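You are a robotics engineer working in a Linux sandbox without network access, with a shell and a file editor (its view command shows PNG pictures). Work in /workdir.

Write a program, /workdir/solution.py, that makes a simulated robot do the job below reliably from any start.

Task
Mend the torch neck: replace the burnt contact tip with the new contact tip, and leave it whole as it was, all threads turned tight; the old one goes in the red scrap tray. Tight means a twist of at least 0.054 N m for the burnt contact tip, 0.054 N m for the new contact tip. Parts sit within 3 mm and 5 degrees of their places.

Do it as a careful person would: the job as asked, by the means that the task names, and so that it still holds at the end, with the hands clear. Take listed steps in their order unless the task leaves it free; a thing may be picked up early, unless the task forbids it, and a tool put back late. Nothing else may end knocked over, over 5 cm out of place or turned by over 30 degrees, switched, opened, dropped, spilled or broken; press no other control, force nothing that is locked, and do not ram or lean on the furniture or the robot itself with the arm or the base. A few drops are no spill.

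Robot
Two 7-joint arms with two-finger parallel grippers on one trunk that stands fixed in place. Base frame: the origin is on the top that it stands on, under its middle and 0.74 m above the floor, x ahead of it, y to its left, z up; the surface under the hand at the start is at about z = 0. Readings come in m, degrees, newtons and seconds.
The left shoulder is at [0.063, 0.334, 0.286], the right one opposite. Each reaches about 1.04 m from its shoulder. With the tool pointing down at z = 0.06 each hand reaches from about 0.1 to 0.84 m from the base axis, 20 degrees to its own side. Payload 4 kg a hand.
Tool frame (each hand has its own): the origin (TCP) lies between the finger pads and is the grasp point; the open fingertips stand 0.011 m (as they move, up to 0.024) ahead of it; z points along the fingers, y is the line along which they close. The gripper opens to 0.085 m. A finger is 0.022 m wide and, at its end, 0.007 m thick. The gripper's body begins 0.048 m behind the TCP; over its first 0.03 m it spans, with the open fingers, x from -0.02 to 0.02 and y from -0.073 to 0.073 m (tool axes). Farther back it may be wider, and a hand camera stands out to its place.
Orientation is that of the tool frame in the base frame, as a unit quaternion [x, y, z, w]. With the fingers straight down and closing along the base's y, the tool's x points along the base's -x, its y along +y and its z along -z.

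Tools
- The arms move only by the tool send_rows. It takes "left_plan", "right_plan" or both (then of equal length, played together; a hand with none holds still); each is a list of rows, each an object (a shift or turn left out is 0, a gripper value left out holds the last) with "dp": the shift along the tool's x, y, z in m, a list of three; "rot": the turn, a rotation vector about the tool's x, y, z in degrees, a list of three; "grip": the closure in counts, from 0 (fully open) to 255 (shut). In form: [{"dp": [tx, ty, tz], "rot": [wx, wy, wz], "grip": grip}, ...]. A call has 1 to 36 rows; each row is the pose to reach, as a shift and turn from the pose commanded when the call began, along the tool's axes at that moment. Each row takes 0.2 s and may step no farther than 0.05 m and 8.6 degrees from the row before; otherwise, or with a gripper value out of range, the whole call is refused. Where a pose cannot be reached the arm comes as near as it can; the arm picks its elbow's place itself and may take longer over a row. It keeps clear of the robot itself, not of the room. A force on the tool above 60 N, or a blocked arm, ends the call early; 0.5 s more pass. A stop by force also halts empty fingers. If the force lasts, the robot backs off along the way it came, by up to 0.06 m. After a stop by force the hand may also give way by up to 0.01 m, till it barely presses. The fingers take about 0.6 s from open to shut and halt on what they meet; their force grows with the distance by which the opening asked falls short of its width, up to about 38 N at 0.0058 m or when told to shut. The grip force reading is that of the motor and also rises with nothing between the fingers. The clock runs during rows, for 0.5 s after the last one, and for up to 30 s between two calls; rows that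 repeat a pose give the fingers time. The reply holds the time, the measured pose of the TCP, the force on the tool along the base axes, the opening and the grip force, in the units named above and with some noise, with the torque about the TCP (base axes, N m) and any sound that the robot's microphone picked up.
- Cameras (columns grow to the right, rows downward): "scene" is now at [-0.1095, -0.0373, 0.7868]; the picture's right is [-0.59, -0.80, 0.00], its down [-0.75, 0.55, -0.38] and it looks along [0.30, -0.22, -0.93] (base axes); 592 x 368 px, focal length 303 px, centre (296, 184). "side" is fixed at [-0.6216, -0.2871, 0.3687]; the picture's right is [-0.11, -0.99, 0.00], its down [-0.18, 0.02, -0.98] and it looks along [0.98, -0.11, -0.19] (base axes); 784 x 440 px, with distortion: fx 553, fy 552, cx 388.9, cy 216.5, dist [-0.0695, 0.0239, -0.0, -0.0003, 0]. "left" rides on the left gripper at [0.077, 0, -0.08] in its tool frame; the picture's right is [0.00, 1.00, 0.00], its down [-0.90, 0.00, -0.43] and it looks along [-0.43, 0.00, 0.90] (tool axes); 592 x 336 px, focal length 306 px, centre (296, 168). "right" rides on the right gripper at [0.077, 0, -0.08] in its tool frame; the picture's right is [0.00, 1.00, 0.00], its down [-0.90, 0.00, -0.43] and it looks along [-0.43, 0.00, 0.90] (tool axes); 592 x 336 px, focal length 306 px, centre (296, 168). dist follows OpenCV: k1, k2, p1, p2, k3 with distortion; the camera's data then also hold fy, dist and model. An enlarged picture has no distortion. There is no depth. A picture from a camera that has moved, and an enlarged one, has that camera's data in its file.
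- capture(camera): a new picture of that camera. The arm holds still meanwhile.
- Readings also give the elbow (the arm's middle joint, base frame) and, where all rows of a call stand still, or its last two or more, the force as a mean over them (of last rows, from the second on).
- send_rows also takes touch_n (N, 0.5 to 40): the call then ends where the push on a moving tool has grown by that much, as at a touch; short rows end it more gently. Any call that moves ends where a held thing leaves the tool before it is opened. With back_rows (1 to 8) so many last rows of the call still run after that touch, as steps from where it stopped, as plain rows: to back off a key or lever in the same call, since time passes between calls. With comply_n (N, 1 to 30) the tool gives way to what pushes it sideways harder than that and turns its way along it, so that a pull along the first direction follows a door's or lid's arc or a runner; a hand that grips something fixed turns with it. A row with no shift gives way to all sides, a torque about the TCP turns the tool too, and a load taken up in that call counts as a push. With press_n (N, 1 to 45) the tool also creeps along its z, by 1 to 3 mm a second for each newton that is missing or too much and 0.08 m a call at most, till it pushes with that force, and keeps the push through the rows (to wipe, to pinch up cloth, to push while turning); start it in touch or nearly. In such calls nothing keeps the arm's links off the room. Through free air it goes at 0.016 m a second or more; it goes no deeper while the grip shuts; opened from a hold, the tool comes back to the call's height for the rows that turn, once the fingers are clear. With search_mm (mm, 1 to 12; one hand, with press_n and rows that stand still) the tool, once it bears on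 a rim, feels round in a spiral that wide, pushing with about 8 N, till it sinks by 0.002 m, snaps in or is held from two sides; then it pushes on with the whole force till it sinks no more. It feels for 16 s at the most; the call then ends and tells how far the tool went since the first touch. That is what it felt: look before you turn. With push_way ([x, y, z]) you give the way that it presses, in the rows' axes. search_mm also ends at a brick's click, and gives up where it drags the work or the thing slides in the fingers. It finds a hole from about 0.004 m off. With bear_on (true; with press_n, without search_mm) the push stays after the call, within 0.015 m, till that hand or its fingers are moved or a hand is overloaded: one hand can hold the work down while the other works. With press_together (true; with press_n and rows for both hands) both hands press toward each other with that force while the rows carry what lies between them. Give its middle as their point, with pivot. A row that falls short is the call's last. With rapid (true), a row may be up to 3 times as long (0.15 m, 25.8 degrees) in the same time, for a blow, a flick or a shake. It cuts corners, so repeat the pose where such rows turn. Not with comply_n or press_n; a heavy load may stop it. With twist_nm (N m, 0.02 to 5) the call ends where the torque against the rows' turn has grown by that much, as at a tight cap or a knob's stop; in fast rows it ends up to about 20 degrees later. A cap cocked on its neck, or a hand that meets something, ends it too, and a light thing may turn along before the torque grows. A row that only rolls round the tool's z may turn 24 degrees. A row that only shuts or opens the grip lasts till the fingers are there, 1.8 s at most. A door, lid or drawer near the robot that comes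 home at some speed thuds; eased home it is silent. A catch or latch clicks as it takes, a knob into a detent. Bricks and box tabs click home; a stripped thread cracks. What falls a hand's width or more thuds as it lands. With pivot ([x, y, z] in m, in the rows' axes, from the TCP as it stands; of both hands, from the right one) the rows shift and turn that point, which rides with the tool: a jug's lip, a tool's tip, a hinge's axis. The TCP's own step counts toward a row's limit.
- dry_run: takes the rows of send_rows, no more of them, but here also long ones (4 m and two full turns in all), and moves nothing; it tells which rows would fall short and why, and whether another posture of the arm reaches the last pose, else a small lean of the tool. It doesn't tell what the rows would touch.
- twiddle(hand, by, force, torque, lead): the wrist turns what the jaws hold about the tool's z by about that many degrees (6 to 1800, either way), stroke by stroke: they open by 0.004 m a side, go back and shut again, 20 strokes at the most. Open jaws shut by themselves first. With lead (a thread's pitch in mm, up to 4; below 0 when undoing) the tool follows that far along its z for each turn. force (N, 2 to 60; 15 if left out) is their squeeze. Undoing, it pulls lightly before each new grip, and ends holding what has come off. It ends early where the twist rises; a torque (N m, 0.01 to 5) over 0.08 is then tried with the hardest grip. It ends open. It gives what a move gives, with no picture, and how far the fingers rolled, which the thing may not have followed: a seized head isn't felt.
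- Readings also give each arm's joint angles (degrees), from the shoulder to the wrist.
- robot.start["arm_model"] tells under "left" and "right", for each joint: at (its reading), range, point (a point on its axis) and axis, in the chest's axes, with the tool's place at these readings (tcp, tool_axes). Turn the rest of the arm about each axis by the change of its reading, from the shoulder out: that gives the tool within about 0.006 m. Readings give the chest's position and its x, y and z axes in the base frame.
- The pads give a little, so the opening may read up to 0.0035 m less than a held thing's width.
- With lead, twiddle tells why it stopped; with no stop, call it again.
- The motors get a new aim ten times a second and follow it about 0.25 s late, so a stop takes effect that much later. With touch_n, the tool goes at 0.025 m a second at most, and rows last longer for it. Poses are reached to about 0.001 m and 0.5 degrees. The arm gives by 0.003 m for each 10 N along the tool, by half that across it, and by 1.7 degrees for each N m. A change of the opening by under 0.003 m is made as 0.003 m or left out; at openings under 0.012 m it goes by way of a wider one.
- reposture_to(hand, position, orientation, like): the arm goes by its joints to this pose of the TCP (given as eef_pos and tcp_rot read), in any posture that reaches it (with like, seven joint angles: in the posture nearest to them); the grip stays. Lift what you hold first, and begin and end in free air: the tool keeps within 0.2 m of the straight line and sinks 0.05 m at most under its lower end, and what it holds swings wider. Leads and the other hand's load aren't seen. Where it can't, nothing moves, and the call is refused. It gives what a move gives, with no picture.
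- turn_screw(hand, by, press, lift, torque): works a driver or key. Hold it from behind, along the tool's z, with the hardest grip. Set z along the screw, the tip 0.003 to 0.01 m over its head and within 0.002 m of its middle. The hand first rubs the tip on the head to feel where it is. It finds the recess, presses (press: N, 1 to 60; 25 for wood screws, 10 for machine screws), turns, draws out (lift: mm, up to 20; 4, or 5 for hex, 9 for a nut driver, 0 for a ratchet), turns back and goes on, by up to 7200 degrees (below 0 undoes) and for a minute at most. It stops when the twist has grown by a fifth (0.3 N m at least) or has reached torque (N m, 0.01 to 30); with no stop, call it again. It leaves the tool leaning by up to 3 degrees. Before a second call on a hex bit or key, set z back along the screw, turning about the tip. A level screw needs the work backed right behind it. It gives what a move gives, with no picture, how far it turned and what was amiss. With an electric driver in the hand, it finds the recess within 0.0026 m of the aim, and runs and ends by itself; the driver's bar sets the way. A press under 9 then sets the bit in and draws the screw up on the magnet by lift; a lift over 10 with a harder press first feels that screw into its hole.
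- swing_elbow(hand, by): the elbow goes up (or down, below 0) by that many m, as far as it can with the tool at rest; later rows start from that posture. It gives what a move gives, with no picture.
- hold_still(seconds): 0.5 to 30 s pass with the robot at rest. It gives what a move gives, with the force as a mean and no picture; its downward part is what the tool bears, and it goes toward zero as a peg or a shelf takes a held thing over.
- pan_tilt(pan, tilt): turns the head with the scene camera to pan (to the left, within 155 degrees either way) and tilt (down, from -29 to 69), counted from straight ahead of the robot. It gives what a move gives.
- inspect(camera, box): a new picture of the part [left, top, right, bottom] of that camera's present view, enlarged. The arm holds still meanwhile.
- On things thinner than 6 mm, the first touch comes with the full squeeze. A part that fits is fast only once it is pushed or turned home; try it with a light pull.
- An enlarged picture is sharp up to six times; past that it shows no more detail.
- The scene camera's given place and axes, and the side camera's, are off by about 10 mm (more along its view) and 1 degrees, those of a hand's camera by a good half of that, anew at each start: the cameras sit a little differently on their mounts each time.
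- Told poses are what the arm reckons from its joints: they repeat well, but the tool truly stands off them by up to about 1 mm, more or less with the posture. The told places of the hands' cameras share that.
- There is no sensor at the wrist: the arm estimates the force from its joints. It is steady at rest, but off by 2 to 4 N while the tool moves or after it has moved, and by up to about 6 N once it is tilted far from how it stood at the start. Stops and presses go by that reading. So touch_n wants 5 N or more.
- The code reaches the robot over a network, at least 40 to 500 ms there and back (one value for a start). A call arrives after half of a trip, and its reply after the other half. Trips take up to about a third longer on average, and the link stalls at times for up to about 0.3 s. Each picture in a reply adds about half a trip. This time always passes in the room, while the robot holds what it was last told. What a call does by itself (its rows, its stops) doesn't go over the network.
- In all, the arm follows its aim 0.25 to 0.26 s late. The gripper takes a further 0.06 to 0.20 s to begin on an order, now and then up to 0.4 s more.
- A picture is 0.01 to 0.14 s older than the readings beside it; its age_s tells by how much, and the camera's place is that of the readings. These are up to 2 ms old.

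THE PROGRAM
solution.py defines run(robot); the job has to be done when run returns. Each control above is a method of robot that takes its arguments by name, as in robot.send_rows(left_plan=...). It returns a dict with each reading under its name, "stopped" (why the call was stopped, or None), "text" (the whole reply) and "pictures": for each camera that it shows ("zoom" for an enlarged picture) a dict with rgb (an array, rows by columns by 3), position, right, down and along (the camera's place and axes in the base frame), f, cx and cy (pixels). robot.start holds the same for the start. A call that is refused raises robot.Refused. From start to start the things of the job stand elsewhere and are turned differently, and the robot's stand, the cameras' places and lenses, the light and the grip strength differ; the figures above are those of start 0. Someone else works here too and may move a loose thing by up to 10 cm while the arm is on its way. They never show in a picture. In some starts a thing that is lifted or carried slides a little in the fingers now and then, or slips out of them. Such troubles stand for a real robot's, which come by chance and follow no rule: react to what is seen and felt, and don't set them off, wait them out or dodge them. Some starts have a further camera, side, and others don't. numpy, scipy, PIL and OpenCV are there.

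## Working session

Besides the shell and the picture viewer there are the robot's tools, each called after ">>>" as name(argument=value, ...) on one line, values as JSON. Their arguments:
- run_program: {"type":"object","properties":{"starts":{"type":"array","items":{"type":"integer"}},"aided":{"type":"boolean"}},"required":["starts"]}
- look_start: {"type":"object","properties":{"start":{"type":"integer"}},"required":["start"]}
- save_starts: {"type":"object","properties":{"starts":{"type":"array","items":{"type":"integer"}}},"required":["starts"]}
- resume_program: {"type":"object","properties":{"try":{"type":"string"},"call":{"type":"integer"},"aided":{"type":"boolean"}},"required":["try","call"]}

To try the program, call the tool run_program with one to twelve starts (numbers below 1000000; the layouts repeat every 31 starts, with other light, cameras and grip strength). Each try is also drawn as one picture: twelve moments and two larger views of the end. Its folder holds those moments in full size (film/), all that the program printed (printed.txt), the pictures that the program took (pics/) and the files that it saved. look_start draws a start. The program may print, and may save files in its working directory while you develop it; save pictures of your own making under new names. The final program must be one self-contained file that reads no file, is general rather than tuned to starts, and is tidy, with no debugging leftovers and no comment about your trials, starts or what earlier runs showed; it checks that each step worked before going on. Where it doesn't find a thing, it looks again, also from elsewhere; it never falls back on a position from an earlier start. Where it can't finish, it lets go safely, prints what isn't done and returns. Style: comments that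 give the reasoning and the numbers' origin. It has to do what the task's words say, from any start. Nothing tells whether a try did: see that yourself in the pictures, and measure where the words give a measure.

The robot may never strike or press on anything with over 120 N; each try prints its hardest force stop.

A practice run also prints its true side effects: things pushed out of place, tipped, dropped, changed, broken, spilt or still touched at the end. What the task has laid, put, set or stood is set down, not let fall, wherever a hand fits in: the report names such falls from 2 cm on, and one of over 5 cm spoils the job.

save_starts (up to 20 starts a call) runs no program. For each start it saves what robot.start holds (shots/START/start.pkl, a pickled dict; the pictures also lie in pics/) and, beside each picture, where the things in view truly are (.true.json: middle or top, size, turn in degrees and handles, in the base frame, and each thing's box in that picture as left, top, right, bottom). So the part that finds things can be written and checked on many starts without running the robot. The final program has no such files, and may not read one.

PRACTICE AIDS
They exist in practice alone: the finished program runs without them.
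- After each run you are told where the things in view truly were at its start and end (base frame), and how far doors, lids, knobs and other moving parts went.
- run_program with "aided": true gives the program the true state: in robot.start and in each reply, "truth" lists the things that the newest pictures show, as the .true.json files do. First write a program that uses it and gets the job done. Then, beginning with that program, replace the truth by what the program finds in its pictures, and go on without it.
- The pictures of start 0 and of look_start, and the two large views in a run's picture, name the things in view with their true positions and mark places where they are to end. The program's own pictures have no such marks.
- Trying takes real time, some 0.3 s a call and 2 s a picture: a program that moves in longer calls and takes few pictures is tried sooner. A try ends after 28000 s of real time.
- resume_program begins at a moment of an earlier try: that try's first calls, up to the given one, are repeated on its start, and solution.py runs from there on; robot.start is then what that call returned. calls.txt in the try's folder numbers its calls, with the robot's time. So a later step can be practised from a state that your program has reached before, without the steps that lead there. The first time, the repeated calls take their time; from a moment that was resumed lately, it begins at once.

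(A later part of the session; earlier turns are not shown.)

View /workdir/o.png

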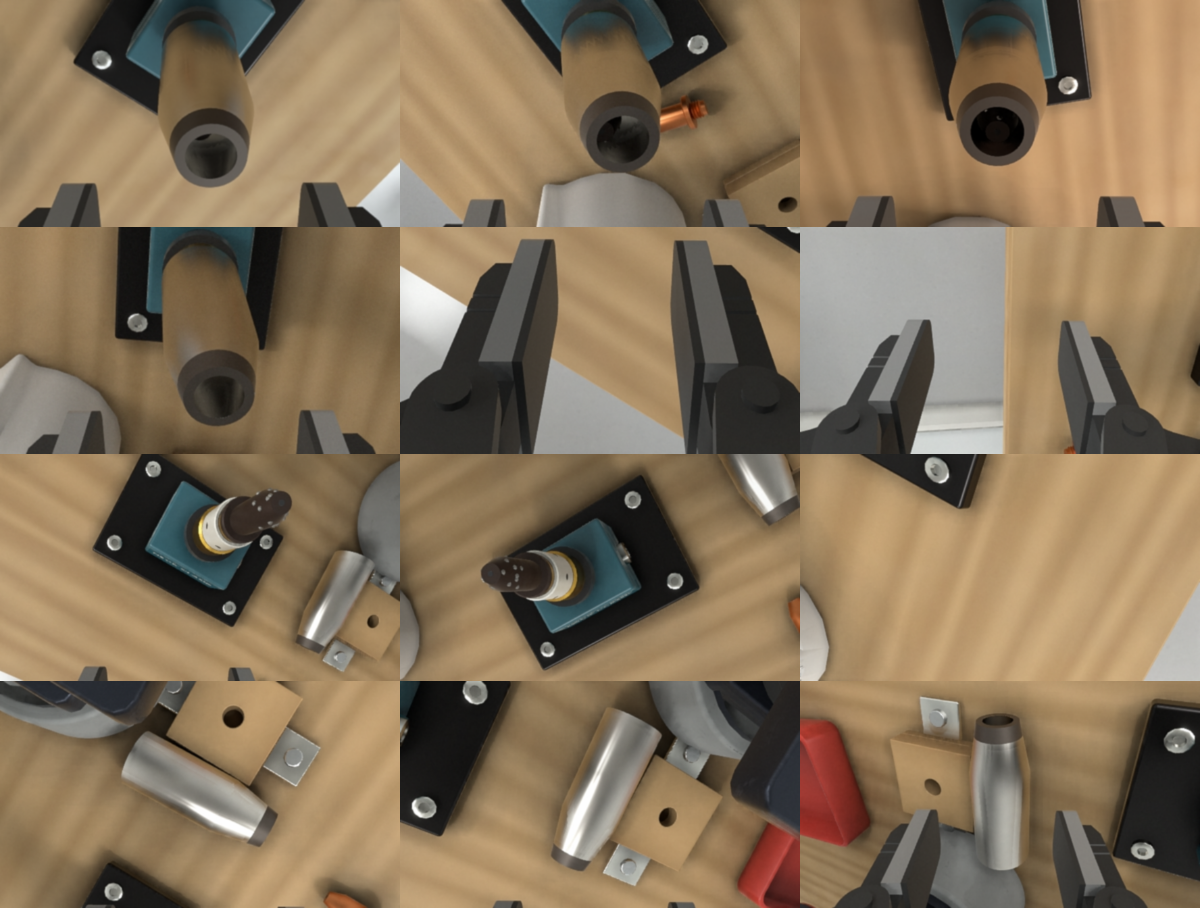

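```bash
cd /workdir && ls && wc -l src/*.py && cat src/0_head.py src/a_geom.py src/b_shapes.py
```

```text
cal.pkl
crop.py
dev.py
ds.py
e1.py
e2.py
e3.py
e4.py
e5.py
ed.py
exp.py
f0.txt
f1.txt
fake.py
final.py
held.pkl
hooks.py
last.py
lib0.py
loc.pkl
log.txt
mk.sh
mont.py
o.png
pics
rec.pkl
runs
rv.py
shots
solution.py
src
src_bak31
src_bak42
src_v1
start0
t.py
t10.py
t11.py
t12.py
t13.py
t2.py
t20.py
t21.py
t22.py
t23.py
t24.py
t25.py
t3.py
t30.py
t31.py
t32.py
t33.py
t34.py
t35.py
t36.py
t37.py
t38.py
t39.py
t4.py
t40.py
t41.py
t42.py
t5.py
t6.py
t7.py
t8.py
t9.py
tab.py
things.pkl
tips.pkl
v
vis.py
x1.py
x2.py
x3.py
x3a.py
x3b.py
    11 src/0_head.py
   133 src/a_geom.py
   140 src/b_shapes.py
   262 src/c_view.py
   181 src/d_find.py
   168 src/e_arm.py
   109 src/f_hold.py
   123 src/g_bench.py
   239 src/h_hand.py
   255 src/i_scout.py
   394 src/j_job.py
  2015 total
import contextlib
import copy
import dataclasses
import functools
import itertools
import re

import cv2
import numpy as np
from scipy.ndimage import distance_transform_edt, map_coordinates
from scipy.spatial.transform import Rotation

UP = np.array([0.0, 0.0, 1.0])


# ---------------------------------------------------------------- geometry

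def unit(v):
    v = np.asarray(v, float)
    return v / np.linalg.norm(v)


def turn(axis, degrees):
    return Rotation.from_rotvec(unit(axis) * np.radians(degrees)).as_matrix()


def level(degrees):
    """The level unit vector with this bearing."""
    return np.array([np.cos(np.radians(degrees)), np.sin(np.radians(degrees)), 0.0])


def bearing(v):
    return np.degrees(np.arctan2(v[1], v[0]))


def wrapped(radians):
    return (radians + np.pi) % (2 * np.pi) - np.pi


def angle_between(a, b):
    return np.degrees(np.arccos(np.clip(unit(a) @ unit(b), -1, 1)))


def frame(z, x):
    """Axes with this z, and with x as near to the given one as can be."""
    z = unit(z)
    x = unit(x - (x @ z) * z)
    return np.column_stack([x, np.cross(z, x), z])


def pointing_down(yaw):
    """Tool axes with the fingers straight down and the hand camera at this bearing."""
    return frame(-UP, level(yaw))


def any_frame(z):
    return frame(z, np.eye(3)[np.argmin(np.abs(z))])


def upright(pose):
    return pose[1][2] > 0.9


def box(x0, x1, y0, y1, z0, z1):
    return np.array([[x, y, z] for x in (x0, x1) for y in (y0, y1) for z in (z0, z1)], float)


def ring(radius, height, x=0.0, y=0.0, n=32):
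    t = np.arange(n) * 2 * np.pi / n
    return np.column_stack([x + radius * np.cos(t), y + radius * np.sin(t), np.full(n, height)])


def lathe(sections):
    """Convex pieces of a turned part, from rows of (height, radius, height, radius)."""
    return [np.vstack([ring(r0, h0), ring(r1, h1)]) for h0, r0, h1, r1 in sections]


def place(points, pose):
    """Points of a thing that stands on the bench at pose = (x, y, yaw)."""
    return points @ turn(UP, pose[2]).T + [pose[0], pose[1], 0.0]


class Solid:
    """A box whose upright edges may be rounded; rounded all the way it is a cylinder."""

    def __init__(self, centre, half, axes=np.eye(3), rounding=0.0):
        self.centre, self.half = np.array(centre, float), np.array(half, float)
        self.axes, self.rounding = axes, rounding

    @staticmethod
    def spanning(x0, x1, y0, y1, z0, z1):
        low, high = np.array([x0, y0, z0]), np.array([x1, y1, z1])
        return Solid((low + high) / 2, np.abs(high - low) / 2)

    @staticmethod
    def rod(start, end, radius):
        span = np.subtract(end, start)
        return Solid(np.add(start, end) / 2, [radius, radius, np.linalg.norm(span) / 2], any_frame(span), radius)

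    def moved(self, shift, axes):
        return Solid(shift + axes @ self.centre, self.half, axes @ self.axes, self.rounding)

    def placed(self, pose):
        return self.moved(np.array([pose[0], pose[1], 0.0]), turn(UP, pose[2]))

    def grown(self, by):
        return Solid(self.centre, self.half + by, self.axes, self.rounding + by * (self.rounding > 0))

    def distance(self, points, overhead=1.0):
        """Signed distance of points; a gap over the top counts `overhead` times."""
        local = (points - self.centre) @ self.axes
        x = np.abs(local[..., 0]) - (self.half[0] - self.rounding)
        y = np.abs(local[..., 1]) - (self.half[1] - self.rounding)
        side = np.hypot(np.maximum(x, 0), np.maximum(y, 0)) + np.minimum(np.maximum(x, y), 0) - self.rounding
        end = np.abs(local[..., 2]) - self.half[2]
        if self.axes[2, 2] > 0.999:
            end = np.where(local[..., 2] > 0, end * overhead, end)
        return np.hypot(np.maximum(side, 0), np.maximum(end, 0)) + np.minimum(np.maximum(side, end), 0)

    def blocks(self, points, eye):
        """Whether the line of sight from the eye to each point passes through it. Round counts as eight-sided."""
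        faces = self.axes @ np.array([[1, 0, 0, 0.707, 0.707], [0, 1, 0, 0.707, -0.707], [0, 0, 1, 0, 0]])
        half = np.append(self.half, [0.707 * (self.half[:2].sum() - 2 * self.rounding) + self.rounding] * 2)
        start, ways = (eye - self.centre) @ faces, (points - eye) @ faces + 1e-12
        first, second = (-half - start) / ways, (half - start) / ways
        enter, leave = np.minimum(first, second).max(-1), np.maximum(first, second).min(-1)
        return (enter < leave) & (enter < 1) & (leave > 0)

    def skin(self, step):
        """Points on the surface, about `step` apart."""
        grids = [np.linspace(-h, h, int(np.ceil(2 * h / step)) + 1) for h in self.half]
        points = np.stack(np.meshgrid(*grids), -1).reshape(-1, 3)
        points = points[(np.abs(points) > self.half - 1e-9).any(1)]
        if self.rounding:
            flat = points[:, :2]
            flat *= np.minimum(1, self.rounding / (np.linalg.norm(flat, axis=1, keepdims=True) + 1e-9))
        return self.centre + points @ self.axes.T


def hidden(points, eye, solids):
    covered = np.zeros(points.shape[:-1], bool)
    for solid in solids:
        covered |= solid.blocks(points, eye)
    return covered


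# ---------------------------------------------------------------- the robot's shape

CAMERA_PLACE = np.array([0.077, 0.0, -0.0805])
CAMERA_PITCH = 25.5
CAMERA_AXES = turn([0, 1, 0], -CAMERA_PITCH) @ turn(UP, 90)
FULL_OPENING = 0.085
PAD_HALF_WIDTH, PAD_LENGTH = 0.011, 0.0375


def fingertip_lead(opening):
    """How far the fingertips stand ahead of the TCP: they swing on 57 mm links, 11 mm open, 24.5 shut."""
    return np.sqrt(0.057 ** 2 - (opening / 2 - 0.0057) ** 2) - 0.0325


def finger_solids(opening):
    tip, inner = fingertip_lead(opening), opening / 2
    link_end = -0.063 - 0.022 * (opening / FULL_OPENING) ** 2
    solids = []
    for side in (1, -1):
        def part(half_x, y0, y1, z0, z1):
            return Solid.spanning(-half_x, half_x, side * y0, side * y1, z0, z1)
        solids += [part(PAD_HALF_WIDTH, inner, inner + 0.007, tip - PAD_LENGTH, tip),
                   part(0.009, inner, inner + 0.0125, tip - 0.042, tip - 0.0065),
                   part(0.0135, inner, inner + 0.031, tip - 0.060, tip - 0.040),
                   part(0.0195, inner - 0.004, inner + 0.011, -0.048, tip - 0.040),
                   part(0.0135, 0.03, max(0.064, inner + 0.031), link_end - 0.006, tip - 0.058)]
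    return solids


HAND_BODY = [Solid.spanning(-0.02, 0.02, -0.043, 0.043, -0.10, -0.048),      # palm
             Solid.rod([0, 0, -0.098], [0, 0, -0.14], 0.039),                # motor housing
             Solid.spanning(-0.055, -0.03, -0.016, 0.016, -0.12, -0.081),    # cable box
             Solid.spanning(0.03, 0.098, -0.016, 0.016, -0.116, -0.077),     # hand camera on its strut
             Solid.spanning(0.0, 0.077, -0.047, 0.047, -0.165, -0.137),      # the wrist's own camera module
             Solid.rod([0, 0, -0.14], [0, 0, -0.29], 0.046)]                 # wrist
WRIST_SETBACK = 0.31
JOINT_MARGIN = 0.12     # rad; kept from the joints' stops, for the corrections that follow a move
JOINT_LEVERS = np.array([0.65, 0.65, 0.45, 0.5, 0.25, 0.33, 0.1])   # from each joint's axis to the hand's far parts
WORKING_RANGE = 0.85    # from the base axis, with the tool pointing down

# The stand carries the head on a pole, whose foot has a plate that juts out ahead.
POLE = [Solid.rod([0, 0, 0], [0, 0, 0.09], 0.052),
        Solid.spanning(-0.095, 0.077, -0.034, 0.034, 0.085, 0.112),
        Solid.rod([0, 0, 0.11], [-0.075, 0, 0.46], 0.024)]
HEAD = [Solid.rod([-0.075, 0, 0.46], [-0.14, 0, 0.76], 0.03), Solid([-0.14, 0, 0.82], [0.1, 0.1, 0.08], rounding=0.1)]


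def pan_toward(point):
    return bearing(point[:2] - HEAD[1].centre[:2])


# ---------------------------------------------------------------- the things of the job
# Sizes (m) were measured in calibrated close-ups. Where things stand is found anew each time.

PLATE = (0.0593, 0.0391, 0.010)     # half length, half width and thickness of the clamp's base plate
SCREWS = [(x, y) for x in (-0.048, 0.048) for y in (-0.028, 0.028)]
CLAMP = [Solid.spanning(-0.06, 0.06, -0.04, 0.04, -0.01, PLATE[2]),
         Solid.spanning(-0.028, 0.028, -0.022, 0.022, 0.0, 0.049),      # the teal block
         Solid.spanning(-0.034, 0.034, -0.007, 0.007, 0.021, 0.036),    # the side bolt, on either end
         Solid.rod([0, 0, 0.045], [0, 0, 0.064], 0.015),
         *[Solid.rod([x, y, 0], [x, y, 0.0127], 0.0052) for x, y in SCREWS]]
NOZZLE_SEAT = 0.064                 # height of the nozzle's lower end when it is home
NECK_TOP = 0.106
NECK = [Solid.rod([0, 0, NOZZLE_SEAT], [0, 0, 0.102], 0.0115), Solid.rod([0, 0, 0.1], [0, 0, NECK_TOP], 0.008)]
TIP_SEAT = 0.098                    # height of a tip's lower end when it is tight
TIP_LOOSE = 0.103                   # and when it only stands in the bore, on its first thread
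PITCH_MM = 1.5

HOLDER = [Solid.spanning(-0.025, 0.025, -0.025, 0.025, -0.01, 0.016),
          Solid.spanning(-0.047, 0.047, -0.0115, 0.0115, -0.01, 0.0045)]

TRAY_HALF, TRAY_HEIGHT, TRAY_FLOOR = (0.06, 0.045), 0.026, 0.004
TRAY = [Solid.spanning(-0.06, 0.06, -0.045, 0.045, -0.01, TRAY_FLOOR),
        *[Solid.spanning(-0.06, 0.06, s * 0.040, s * 0.045, 0, TRAY_HEIGHT) for s in (1, -1)],
        *[Solid.spanning(s * 0.055, s * 0.06, -0.045, 0.045, 0, TRAY_HEIGHT) for s in (1, -1)]]

# The leaflet is a board that leans back at 60 degrees on a prop. Its origin is its lower edge's middle.
BOARD_HALF, BOARD_LENGTH, BOARD_AXES = 0.21, 0.305, turn([1, 0, 0], 60)
LEAFLET = [Solid.spanning(-BOARD_HALF, BOARD_HALF, -0.002, BOARD_LENGTH, -0.04, 0).moved(np.zeros(3), BOARD_AXES),
           Solid.spanning(-BOARD_HALF, BOARD_HALF, 0.09, 0.195, 0, 0.15)]
BENCH = Solid.spanning(-2, 2, -2, 2, -1, 0)


class Part:
    """A turned part. Its frame has the origin at mid length, and z toward the end that is up when fitted.

    `edge` is the look that falls off at its outline, and `marks` are the looks of patches that give it away."""

    def __init__(self, name, sections, seat, edge, marks=(), width=0.0, shank=(0, 0)):
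        self.name, self.seat, self.marks, self.width = name, seat, marks, width
        self.length = sections[-1][2]
        sections = np.array(sections) - np.array([1, 0, 1, 0]) * self.length / 2
        self.cylinders = [(h0, h1, r0) for h0, r0, h1, r1 in sections if r0 == r1]
        self.shank = np.array(shank) - self.length / 2      # the stretch that the pads may take
        self.profile = np.vstack([np.linspace(row[:2], row[2:], 12) for row in sections]).T
        self.pieces, self.edge = lathe(sections), edge
        self.solids = [Solid.rod([0, 0, h0], [0, 0, h1], max(r0, r1)) for h0, r0, h1, r1 in sections]

    def lying(self, point, heading, floor_at=lambda points: 0.0):
        """Its pose (middle, axis) at rest on its side: as low as what is under it allows."""
        (along, radii), slopes = self.profile, np.radians(np.arange(-40, 40, 0.5))
        floors = floor_at(point + np.outer(along, level(heading)))
        heights = (floors + np.outer(np.cos(slopes), radii) - np.outer(np.sin(slopes), along)).max(1)
        slope = slopes[np.argmin(heights)]
        return np.append(point[:2], heights.min()), np.cos(slope) * level(heading) + np.sin(slope) * UP

    def standing(self, point, floor=0.0):
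        return np.array([point[0], point[1], floor + self.length / 2]), UP

    def silhouette(self, pose):
        """What shows of it in about this pose: the look, the pieces in its own frame, and how hazy (m) the edge is."""
        return self.edge, self.pieces, 0.0

    def solids_at(self, pose):
        return [solid.moved(pose[0], any_frame(pose[1])) for solid in self.solids]


class Nozzle(Part):
    """It is a mirror with a sooty mouth. Standing, it mirrors the bench and only the mouth shows. Lying, it
    mirrors the grey room over seven eighths of its width, and that band's edges are hazy by 3 mm."""

    def silhouette(self, pose):
        if upright(pose):
            return 'dim', [NOZZLE_MOUTH], 0.0
        return self.edge, [piece * [0.875, 0.875, 1] for piece in self.pieces], 0.003


# Pilot, thread, collar, shank and nose.
TIP_SECTIONS = [(0, 0.00395, 0.0026, 0.00395), (0.0026, 0.0047, 0.0079, 0.0047), (0.0079, 0.00925, 0.0107, 0.00925),
                (0.0107, 0.00612, 0.034, 0.00612), (0.034, 0.00612, 0.042, 0.0034)]
TIP_SIZES = dict(width=0.0123, shank=(0.0107, 0.034))
NEW_TIP = Part('new contact tip', TIP_SECTIONS, TIP_SEAT, 'red over green', ['copper'], **TIP_SIZES)
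OLD_TIP = Part('burnt contact tip', TIP_SECTIONS, TIP_SEAT, 'short of red', ['burnt'], **TIP_SIZES)
NECK_RING = Part('brass top of the neck', [(0, 0.008, 0.0036, 0.008), (0.0036, 0.008, 0.0043, 0.0073)],
                 NECK_TOP - 0.0043, 'green over blue')
NOZZLE = Nozzle('nozzle', [(0, 0.015, 0.054, 0.015), (0.054, 0.015, 0.078, 0.0101)], NOZZLE_SEAT, 'colourless',
                ['pale', 'sooty'], width=0.030, shank=(0.018, 0.054))
NOZZLE_MOUTH = np.vstack([ring(0.0101, 0.039), ring(0.0113, 0.033)])
```

```bash
cd /workdir && cat src/c_view.py src/d_find.py
```

```text
# ---------------------------------------------------------------- pictures

PLAIN_TINT = (0.18, 0.3)     # the bench's colour ratios in white light


def ramp(value, zero, one):
    return np.clip((value - zero) / (one - zero), 0, 1)


def colour_logs(rgb):
    """Logs of brightness, red over green and green over blue. Shade leaves the last two alone."""
    logs = np.log(rgb + 8)
    return logs.mean(2), logs[..., 0] - logs[..., 1], logs[..., 1] - logs[..., 2]


def bench_tint(picture):
    """The bench's two colour ratios as this camera shows them: the commonest yellowish colour."""
    _, red, yellow = colour_logs(cv2.GaussianBlur(picture['rgb'].astype(np.float32), (0, 0), 1.5))
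    tan = (red > 0.03) & (red < 0.45) & (yellow > 0.16)
    return np.array([np.median(red[tan]), np.median(yellow[tan])]) if tan.mean() > 0.03 else None


class View:
    """A picture with its camera. Colours are judged against the bench's, which takes out the colour cast."""

    def __init__(self, picture, tint, position=None):
        self.rgb = cv2.GaussianBlur(picture['rgb'].astype(np.float32), (0, 0), 0.8)
        self.size = np.array(self.rgb.shape[1::-1])
        self.f, self.centre = picture['f'], np.array([picture['cx'], picture['cy']])
        self.position = np.array(picture['position'] if position is None else position, float)
        self.axes = Rotation.from_matrix(np.column_stack([picture[k] for k in ('right', 'down', 'along')])).as_matrix()
        self.screens, self.maps = [], {}
        light, red, yellow = colour_logs(self.rgb)
        tint = PLAIN_TINT if tint is None else tint
        self.red, self.yellow = red - tint[0], yellow - tint[1]
        self.wood = ramp(np.hypot(self.red, self.yellow), 0.15, 0.08)
        self.light = light - np.median(light[self.wood > 0.5] if self.wood.mean() > 0.02 else light)

    def remounted(self, error):
        """The same picture from a camera that is shifted (m) and turned (rad) in its own axes."""
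        other = copy.copy(self)
        other.position = self.position + self.axes @ error[:3]
        other.axes = self.axes @ Rotation.from_rotvec(error[3:]).as_matrix()
        return other

    def project(self, points):
        local = (points - self.position) @ self.axes
        return self.centre + self.f * local[..., :2] / np.maximum(local[..., 2:], 1e-3)

    def on_level(self, pixels, height):
        flat = (pixels - self.centre) / self.f
        rays = flat @ self.axes[:, :2].T + self.axes[:, 2]
        return self.position + rays * (height - self.position[2]) / np.minimum(rays[..., 2:], -1e-3)

    def scale(self, point):
        """Pixels per metre at this point."""
        return self.f / np.linalg.norm(point - self.position)

    def window(self, point, radius):
        """The box of pixels round a point, of the picture's shape, and no smaller than a sixth of it."""
        half = self.size / 2 * np.clip(2 * radius * self.scale(point) / self.size[1], 1 / 6, 1)
        middle = np.clip(self.project(point), half, self.size - half)
        return [int(round(edge)) for edge in (*(middle - half), *(middle + half))]

    def shows(self, points):
        pixels = self.project(points)
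        return ((pixels > 1) & (pixels < self.size - 1)).all(-1) & ~hidden(points, self.position, self.screens)

    def open_sight(self):
        """Which pixels look down to the bench's level past the screens. A border of zeros surrounds it."""
        grid = np.stack(np.meshgrid(*[np.arange(2, n, 4) for n in self.size]), -1)
        clear = np.uint8(~hidden(self.on_level(grid, 0.0), self.position, self.screens))
        return np.pad(cv2.resize(clear, tuple(self.size), interpolation=cv2.INTER_NEAREST), 1)

    def votes(self, look, points, blur):
        """For each point, +1 to -1 for having the look or not, and whether this view has a say."""
        u, v = np.moveaxis(np.clip(self.project(points) + 1, 0, self.size + 1).astype(int), -1, 0)
        seen = self.open_sight[v, u]
        return np.pad(2 * self.map(look, blur) - 1, 1)[v, u] * seen, seen

    def map(self, look, blur=0):
        """How much each pixel has this look, from 0 to about 1."""
        if (look, blur) not in self.maps:
            self.maps[look, blur] = (cv2.GaussianBlur(self.map(look), (0, 0), blur) if blur
                                     else self.classify(look).astype(np.float32))
        return self.maps[look, blur]

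    def classify(self, look):
        """Against the wood's ratios (0, 0; grain +-0.04), grey lies at (-0.18, -0.29), teal at
        (-0.5, -0.35), the tray's red at (0.75, -0.2), copper near (0.4, 0.15) and the burnt tip at (0, -0.21)."""
        if look.startswith('not '):
            return 1 - self.map(look[4:])
        light, red, yellow = self.light, self.red, self.yellow
        grey = ramp(np.hypot(red + 0.18, yellow + 0.29), 0.17, 0.10)
        return {
            'wood': lambda: self.wood,
            'teal': lambda: ramp(red, -0.30, -0.40),
            'red': lambda: ramp(red - yellow, 0.45, 0.70) * ramp(yellow, 0.05, -0.05),
            'near teal': lambda: cv2.dilate(self.map('teal', 1), np.ones([int(0.06 * self.scale(np.zeros(3)))] * 2)),
            'copper': lambda: ramp(red, 0.08, 0.28) * ramp(yellow, -0.12, -0.02),
            'red over green': lambda: (self.rgb[..., 0] - self.rgb[..., 1]) / 100,
            'green over blue': lambda: (self.rgb[..., 1] - self.rgb[..., 2]) / 100,
            'off grey': lambda: 0.85 * red - 0.53 * yellow,     # across the line from wood to grey, where shade lies
            'burnt': lambda: (ramp(np.abs(self.map('off grey', 1) - 0.14), 0.11, 0.05) * ramp(yellow, -0.03, -0.11)
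                              * ramp(light, -0.15, -0.4)),
            'sooty': lambda: ramp(light, -0.4, -0.9) * ramp(red, 0.55, 0.35) * ramp(red, -0.35, -0.2),
            'short of red': lambda: -self.rgb[..., 0] / 100,
            'black': lambda: ramp(light, -0.7, -1.1),
            'pale': lambda: grey * ramp(light, -0.7, -0.4),
            'colourless': lambda: ramp(yellow, 0.0, -0.3),
            'bright': lambda: np.exp(light),
            'dim': lambda: -np.exp(light),
        }[look]()

    def sample(self, look, pixels):
        """The map's values there; NaN outside the picture. Pixel centres lie at half numbers."""
        flat = (pixels.reshape(-1, 2) - 0.5).T[::-1]
        values = map_coordinates(self.map(look), flat, order=1, cval=np.nan)
        return values.reshape(pixels.shape[:-1])

    def blobs(self, look, height, least, most):
        """Patches of this look whose area (m2) lies in the range: their points on a level at that height."""
        count, labels, stats, middles = cv2.connectedComponentsWithStats(
            np.uint8(self.map(look, 1) > 0.5) * self.open_sight[1:-1, 1:-1])
        found = []
        for i in range(1, count):
            point = self.on_level(middles[i] + 0.5, height)
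            if least < stats[i, cv2.CC_STAT_AREA] / self.scale(point) ** 2 < most:
                found.append(point)
        return found


def match(views, template, poses, blur):
    """How well a standing thing fits at each pose (x, y, yaw), from -1 to 1.

    The template lists points of the thing with the look that they should have. Points that no
    view shows count as nothing, so a half hidden thing is still found."""
    cos, sin = np.cos(np.radians(poses[:, 2:])), np.sin(np.radians(poses[:, 2:]))
    total = np.zeros(len(poses))
    for points, look in template:
        x, y, z = points.T
        there = np.stack([poses[:, :1] + cos * x - sin * y, poses[:, 1:2] + sin * x + cos * y, z + 0 * cos], -1)
        votes, voters = 0, 0
        for view in views:
            pixels = max(1, round(blur * view.scale(np.append(poses[:, :2].mean(0), 0))))
            vote, seen = view.votes(look, there, pixels)
            votes, voters = votes + vote, voters + seen
        total += (votes / np.maximum(voters, 1)).mean(1)
    return total / len(template)


def search(views, template, poses, step, yaw_step, rounds=3):
    """The best of these poses, refined on ever finer grids, and its score."""
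    around = np.stack(np.meshgrid(*[np.arange(-2, 3)] * 3), -1).reshape(-1, 3)
    for _ in range(rounds + 1):
        margin = max(0.7 * step, 0.003)
        scores = np.concatenate([match(views, template(margin), batch, 0.6 * margin)
                                 for batch in np.array_split(poses, len(poses) // 4000 + 1)])
        best = poses[np.argmax(scores)]
        step, yaw_step = step / 2, yaw_step / 2
        poses = best + around * [step, step, yaw_step]
    return best, scores.max()


def pose_grid(middle, reach, step, yaws):
    offsets = np.arange(-reach, reach + step / 2, step)
    return np.stack(np.meshgrid(middle[0] + offsets, middle[1] + offsets, yaws), -1).reshape(-1, 3)


def hull_sides(pixels):
    """The convex outline of these pixels: corner indices, and each side's outward normal."""
    corners = cv2.convexHull(pixels.astype(np.float32), returnPoints=False)[:, 0]
    sides = np.roll(pixels[corners], -1, 0) - pixels[corners]
    lengths = np.linalg.norm(sides, axis=1) + 1e-9
    normals = sides[:, ::-1] * [1, -1] / lengths[:, None]
    return corners, lengths, normals * np.sign(((pixels[corners] - pixels.mean(0)) * normals).sum())


def outline_samples(view, groups):
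    """Points along the visible outlines, each as a blend of two of its piece's points.

    Groups are (look, convex pieces), listed from back to front; the pieces of a group make one
    silhouette, and a group without a look only hides what is behind it."""
    pieces = [(rank, look, points) for rank, (look, group) in enumerate(groups) for points in group]
    pixels = [view.project(points) for _, _, points in pieces]
    hulls = [hull_sides(p) for p in pixels]
    first = np.cumsum([0] + [len(p) for p in pixels])
    for i, (rank, look, points) in enumerate(pieces):
        if look is None:
            continue
        corners, lengths, normals = hulls[i]
        run = np.append(0, np.cumsum(lengths))
        count = int(np.clip(run[-1] / 4, 12, 90))
        along = (np.arange(count) + 0.5) * run[-1] / count
        side = np.searchsorted(run, along) - 1
        share = ((along - run[side]) / lengths[side])[:, None]
        a, b = corners[side], np.roll(corners, -1)[side]
        spots = (1 - share) * pixels[i][a] + share * pixels[i][b]
        keep = view.shows((1 - share) * points[a] + share * points[b])
        for j, (other_rank, _, _) in enumerate(pieces):
            if j != i and other_rank >= rank:
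                other_corners, _, other_normals = hulls[j]
                outside = (spots @ other_normals.T - (pixels[j][other_corners] * other_normals).sum(1)).max(1)
                keep &= outside > (0.3 if other_rank == rank else 2.5)
        if keep.any():
            yield look, spots[keep], normals[side][keep], first[i] + a[keep], first[i] + b[keep], share[keep]


def edge_offsets(view, look, spots, normals, reach):
    """How far out along each normal the look falls off most steeply (pixels); NaN where it doesn't."""
    steps = np.arange(-np.ceil(reach), np.ceil(reach) + 0.1, 0.5)
    line = spots[:, None] + steps[:, None] * normals[:, None]
    span = normals[:, None] * np.clip(reach / 6, 1, 3)
    drop = np.nan_to_num(view.sample(look, line - span) - view.sample(look, line + span))
    best = np.argmax(drop * np.exp(-0.5 * (steps / reach) ** 2), 1).clip(1, len(steps) - 2)
    before, peak, after = (drop[np.arange(len(spots)), best + k] for k in (-1, 0, 1))
    fine = np.clip(0.25 * (before - after) / np.minimum(before - 2 * peak + after, -1e-6), -0.5, 0.5)
    return np.where((peak > 0.08) & (peak > 0.95 * np.maximum(before, after)), steps[best] + fine, np.nan)


def fit_outlines(scene, guess, spread, reaches):
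    """Fits numbers to pictures by the outlines that they predict.

    scene(numbers) gives the views and the groups of pieces. The numbers are held to the guess by
    its spread. Edges are sought within each of the reaches (m) in turn. Returns the numbers and the
    share of the visible outline that lies on an edge."""
    guess, spread = np.array(guess, float), np.array(spread, float)
    numbers, support = guess.copy(), 0.0

    def stacked(values):
        views, groups = scene(values)
        points = np.vstack([piece for _, group in groups for piece in group])
        return [view.project(points) for view in views], points.mean(0)

    for reach in reaches:
        views, groups = scene(numbers)
        pixels, middle = stacked(numbers)
        nudged = [stacked(numbers + 0.01 * step)[0] for step in np.diag(spread)]
        offsets, slopes = [], []
        for k, view in enumerate(views):
            scale = view.scale(middle)
            rates = np.stack([(moved[k] - pixels[k]) * 100 for moved in nudged], -1)
            for look, spots, normals, a, b, share in outline_samples(view, groups):
                offsets.append(edge_offsets(view, look, spots, normals, max(2.5, reach * scale)) / scale)
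                blend = (1 - share[..., None]) * rates[a] + share[..., None] * rates[b]
                slopes.append((blend * normals[..., None]).sum(1) / scale)
        if not offsets:
            return numbers, 0.0
        offsets, slopes = np.concatenate(offsets), np.vstack(slopes)
        found = ~np.isnan(offsets)
        offsets, slopes, step = offsets[found], slopes[found], np.zeros(len(guess))
        for _ in range(6):
            # Cauchy weights drop stray edges. Neighbouring samples err alike, so four count as one.
            weights = 1 / ((reach / 4) ** 2 + (offsets - slopes @ step) ** 2) / 4
            step = np.linalg.solve(slopes.T @ (slopes * weights[:, None]) + np.eye(len(guess)),
                                   slopes.T @ (weights * offsets) - (numbers - guess) / spread)
        numbers = numbers + step * spread
        support = np.sum(np.abs(offsets - slopes @ step) < reach / 2) / max(len(found), 30)
    return numbers, support


# ---------------------------------------------------------------- finding things

def rectangle(half_x, half_y, height, step):
    """Points round a level rectangle."""
    points = Solid([0, 0, height], [half_x, half_y, 0]).skin(step)
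    return points[(np.abs(points[:, :2]) > np.array([half_x, half_y]) - 1e-9).any(1)]


# Each template takes the margin by which its points keep off the thing's edges.

def clamp_template(margin):
    """The leaflet's drawings of the clamp fail on the wood round it."""
    return [(rectangle(PLATE[0] - margin - 0.002, PLATE[1] - margin - 0.002, PLATE[2], 0.012), 'black'),
            (rectangle(0.026 - margin, 0.02 - margin, 0.04, 0.012), 'teal'),
            (rectangle(PLATE[0] + 2 * margin, PLATE[1] + 2 * margin, 0.005, 0.012), 'wood')]


def tray_template(margin):
    return [(rectangle(TRAY_HALF[0] - margin, TRAY_HALF[1] - margin, TRAY_HEIGHT, 0.01), 'red'),
            (rectangle(TRAY_HALF[0] - margin, TRAY_HALF[1] - margin, 0.002, 0.01), 'red'),
            (rectangle(TRAY_HALF[0] + margin, TRAY_HALF[1] + margin, TRAY_HEIGHT, 0.01), 'not red')]


def holder_template(margin):
    """The block is as tan as the bench; its hole and its two steel tabs give it away."""
    ends = np.array([[x, y, 1] for x in (1, -1) for y in (1, -1)])
    inset = min(margin, 0.005)
    return [(ring(0.005 - min(margin, 0.004), 0.016, n=6), 'black'),
            (np.vstack([ends * [x, 0.0115 - inset, 0.004] for x in (0.034, 0.047 - inset)]), 'not wood'),
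            (np.vstack([ring(r, 0.016, n=8) for r in (0.006 + margin, 0.018)]), 'wood'),
            (np.vstack([ends * [0.04, 0.0115 + margin, 0.002], ends * [0.047 + margin, 0.005, 0.002]]), 'wood')]


def leaflet_template(margin):
    """Paper along the rim, wood outside the low edges, and teal drawings, which the floor hasn't."""
    def on_board(xs, ups):
        return np.array([[x, up, 0] for x in xs for up in ups]) @ BOARD_AXES.T
    across, sides = np.linspace(-0.19, 0.19, 12), np.array([1, -1])
    return [(np.vstack([on_board(across, [margin]), on_board(across[::2], [0.1, 0.2, BOARD_LENGTH - 0.02])]), 'not wood'),
            (on_board(sides * (BOARD_HALF - margin), np.linspace(0.02, 0.28, 8)), 'not wood'),
            (on_board(across, [-1.5 * margin]), 'wood'),
            (on_board(sides * (BOARD_HALF + margin), np.linspace(0.0, 0.1, 6)), 'wood'),
            (on_board([-0.14, 0, 0.14], [0.06, 0.18]), 'near teal')]


def part_template(part, height, margin):
    """A lying part has its colour along its axis, and not beside it or past its ends."""
    along, radii = part.profile[:, ::3]
    outline = [(along, side * (radii + margin)) for side in (1, -1)] + [(along[[0, -1]] * (1 + 3 * margin / part.length), [0, 0])]
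    inside, outside = (np.column_stack([x, y, np.full(len(x), height)]) for x, y in ((0.9 * along, 0 * along), np.hstack(outline)))
    return [(inside, part.marks[0]), (outside, 'not ' + part.marks[0])]


def distinct(points, apart):
    """The points in their order, but for those near an earlier one."""
    points, kept = np.reshape(points, (-1, 3)), []
    while len(points):
        kept.append(points[0])
        points = points[np.linalg.norm(points[:, :2] - points[0, :2], axis=1) > apart]
    return kept


def by_distance(points, middle):
    return sorted(points, key=lambda point: np.linalg.norm(point - middle))


def best_match(views, template, seeds, reach, step, yaws, least):
    """The best pose near any of the seeds, or None if nothing there scores enough."""
    found = [search(views, template, pose_grid(seed, reach, step, yaws), step, yaws[1] - yaws[0])
             for seed in distinct(seeds, reach) if np.hypot(seed[0], seed[1]) < WORKING_RANGE]
    pose, score = best_fit(found + [(None, -1)])
    return pose if score > least else None


def find_clamp(views):
    seeds = [seed for view in views for seed in view.blobs('teal', 0.04, 3e-4, 8e-3)]
    return best_match(views, clamp_template, seeds, 0.024, 0.008, np.arange(0, 180, 15), 0.25)


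def find_tray(views):
    seeds = [seed for view in views for seed in view.blobs('red', 0.015, 1.5e-3, 2.5e-2)]
    return best_match(views, tray_template, seeds, 0.05, 0.01, np.arange(0, 180, 15), 0.3)


def find_holder(views):
    seeds = [seed for view in views for seed in view.blobs('black', 0.016, 2e-5, 1.3e-4)]
    seeds = np.array(distinct(seeds, 0.004)).reshape(-1, 3)
    seeds = seeds[match(views, holder_template(0.004)[::2], seeds * [1, 1, 0], 0.001) > 0.2] if len(seeds) else []
    return best_match(views, holder_template, seeds, 0.004, 0.004, np.arange(0, 180, 10), 0.45)


def find_leaflet(views, clamp):
    """It stands within reading range of the work, and faces it."""
    poses = pose_grid(clamp, 0.5, 0.025, np.arange(0, 360, 10))
    to_work = clamp[:2] - poses[:, :2]
    ahead = to_work[:, 0] * np.sin(np.radians(poses[:, 2])) - to_work[:, 1] * np.cos(np.radians(poses[:, 2]))
    pose, score = search(views, leaflet_template, poses[ahead > 0.04], 0.025, 10, rounds=4)
    return pose if score > 0.25 else None


def clamp_outlines(pose, look, nozzle_on):
    """The plate, its screw heads and the nozzle's dark mouth. The first, wide pass uses the black plate alone."""
    fine = look == 'dim'
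    groups = [(look, [box(-PLATE[0], PLATE[0], -PLATE[1], PLATE[1], 0, PLATE[2])]),
              ('bright' if fine else None, [ring(0.0052, 0.0127, x, y, 16) for x, y in SCREWS]),
              (None, [box(-0.029, 0.029, -0.023, 0.023, 0.01, 0.05),
                      np.vstack([ring(0.016, 0.05), ring(0.016, 0.12), ring(0.011, 0.136)])])]
    if fine and nozzle_on:
        groups.append((look, [NOZZLE_MOUTH + (NOZZLE_SEAT + NOZZLE.length / 2) * UP]))
    return [(look, [place(piece, pose) for piece in pieces]) for look, pieces in groups]


def fit_camera_and_clamp(views, clamp):
    """The hand camera's mounting error and the clamp's pose, from views with the hand turned different ways.

    The error turns with the hand and the clamp doesn't, which tells them apart."""
    numbers = np.append(np.zeros(6), clamp)
    spread = [0.004, 0.004, 0.008, 0.007, 0.007, 0.007, 0.01, 0.01, 3]
    for look, reaches in (('black', (0.02, 0.016, 0.012, 0.008, 0.004)), ('dim', (0.006, 0.004, 0.002, 0.001, 0.001))):
        numbers, support = fit_outlines(
            lambda x: ([view.remounted(x[:6]) for view in views], clamp_outlines(x[6:], look, True)),
            numbers, spread, reaches)
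    return numbers[:6], numbers[6:], support


def fit_part(views, part, pose, shift, lean, reaches=(0.004, 0.002, 0.001, 0.0006)):
    """A part's pose near the given one, and its support. `shift` (m) and `lean` (degrees) are how far off it may be."""
    axes, (look, pieces, haze) = any_frame(pose[1]), part.silhouette(pose)
    spread = np.array([*(np.ones(3) * shift), np.radians(lean), np.radians(lean)])
    if haze:
        # A hazy edge tells neither height nor slope. It is also easily matched, so its support counts cubed.
        axes, spread[2:4] = frame(pose[1], UP), 1e-5

    def posed(numbers):
        return numbers[:3], unit(axes @ [numbers[3], numbers[4], 1])

    def scene(numbers):
        middle, axis = posed(numbers)
        return views, [(look, [middle + piece @ frame(axis, axes[:, 0]).T for piece in pieces])]
    numbers, support = fit_outlines(scene, [*pose[0], 0, 0], spread, np.maximum(reaches, haze))
    return posed(numbers), support ** (3 if haze else 1)


def best_fit(fits):
    return max(fits, key=lambda fit: fit[1])


def colour_share(view, part, pose):
    """How much of a part in this pose is in sight, and has the part's colour there."""
    inner = np.vstack([(piece[::4] + piece.mean(0)) / 2 for piece in part.silhouette(pose)[1]])
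    points = pose[0] + inner @ any_frame(pose[1]).T
    colours = view.sample(part.marks[-1 if upright(pose) else 0], view.project(points))
    return np.mean(np.nan_to_num(colours) * view.shows(points))


def recognise(view, part, point, bench):
    """The pose of the part that shows round this point, on its side or on its end; None if it isn't there."""
    low = bench.landing(view, point, 0.6 * part.width)
    poses = pose_grid(low, 0.5 * part.length, 0.1 * part.length, np.arange(0, 360, 15))
    (x, y, heading), _ = search([view], functools.partial(part_template, part, low[2]), poses, 0.1 * part.length, 15, 2)
    middle = bench.landing(view, np.array([x, y, low[2]]), 0.6 * part.width)

    def either_way(middle, heading):
        return [part.lying(middle + shift * level(heading), heading + flip, bench.floor_at)
                for flip in (0, 180) for shift in (-0.004, 0, 0.004)]
    guesses = either_way(middle, heading) + [part.lying(low, heading, bench.floor_at) for heading in range(0, 360, 30)]
    for height in np.array([0.5, 0.95]) * part.length:
        high = bench.landing(view, point, height)
        guesses.append(part.standing(high, bench.floor_at(high[None])[0]))

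    def best(poses, *how):
        # On its end a part has a short outline, which is more easily matched.
        fits = [fit_part([view], part, pose, *how) for pose in poses]
        return best_fit((pose, (support - 0.15 * upright(pose)) * (colour_share(view, part, pose) > 0.4))
                        for pose, support in fits)
    pose, _ = best(guesses, (0.006, 0.006, 0.002), 10, (0.006, 0.004, 0.002))
    settled = [] if upright(pose) else either_way(pose[0], bearing(pose[1]))
    pose, support = best([pose] + settled, (0.003, 0.003, 0.002), 5)
    return pose if support > 0.42 else None
```

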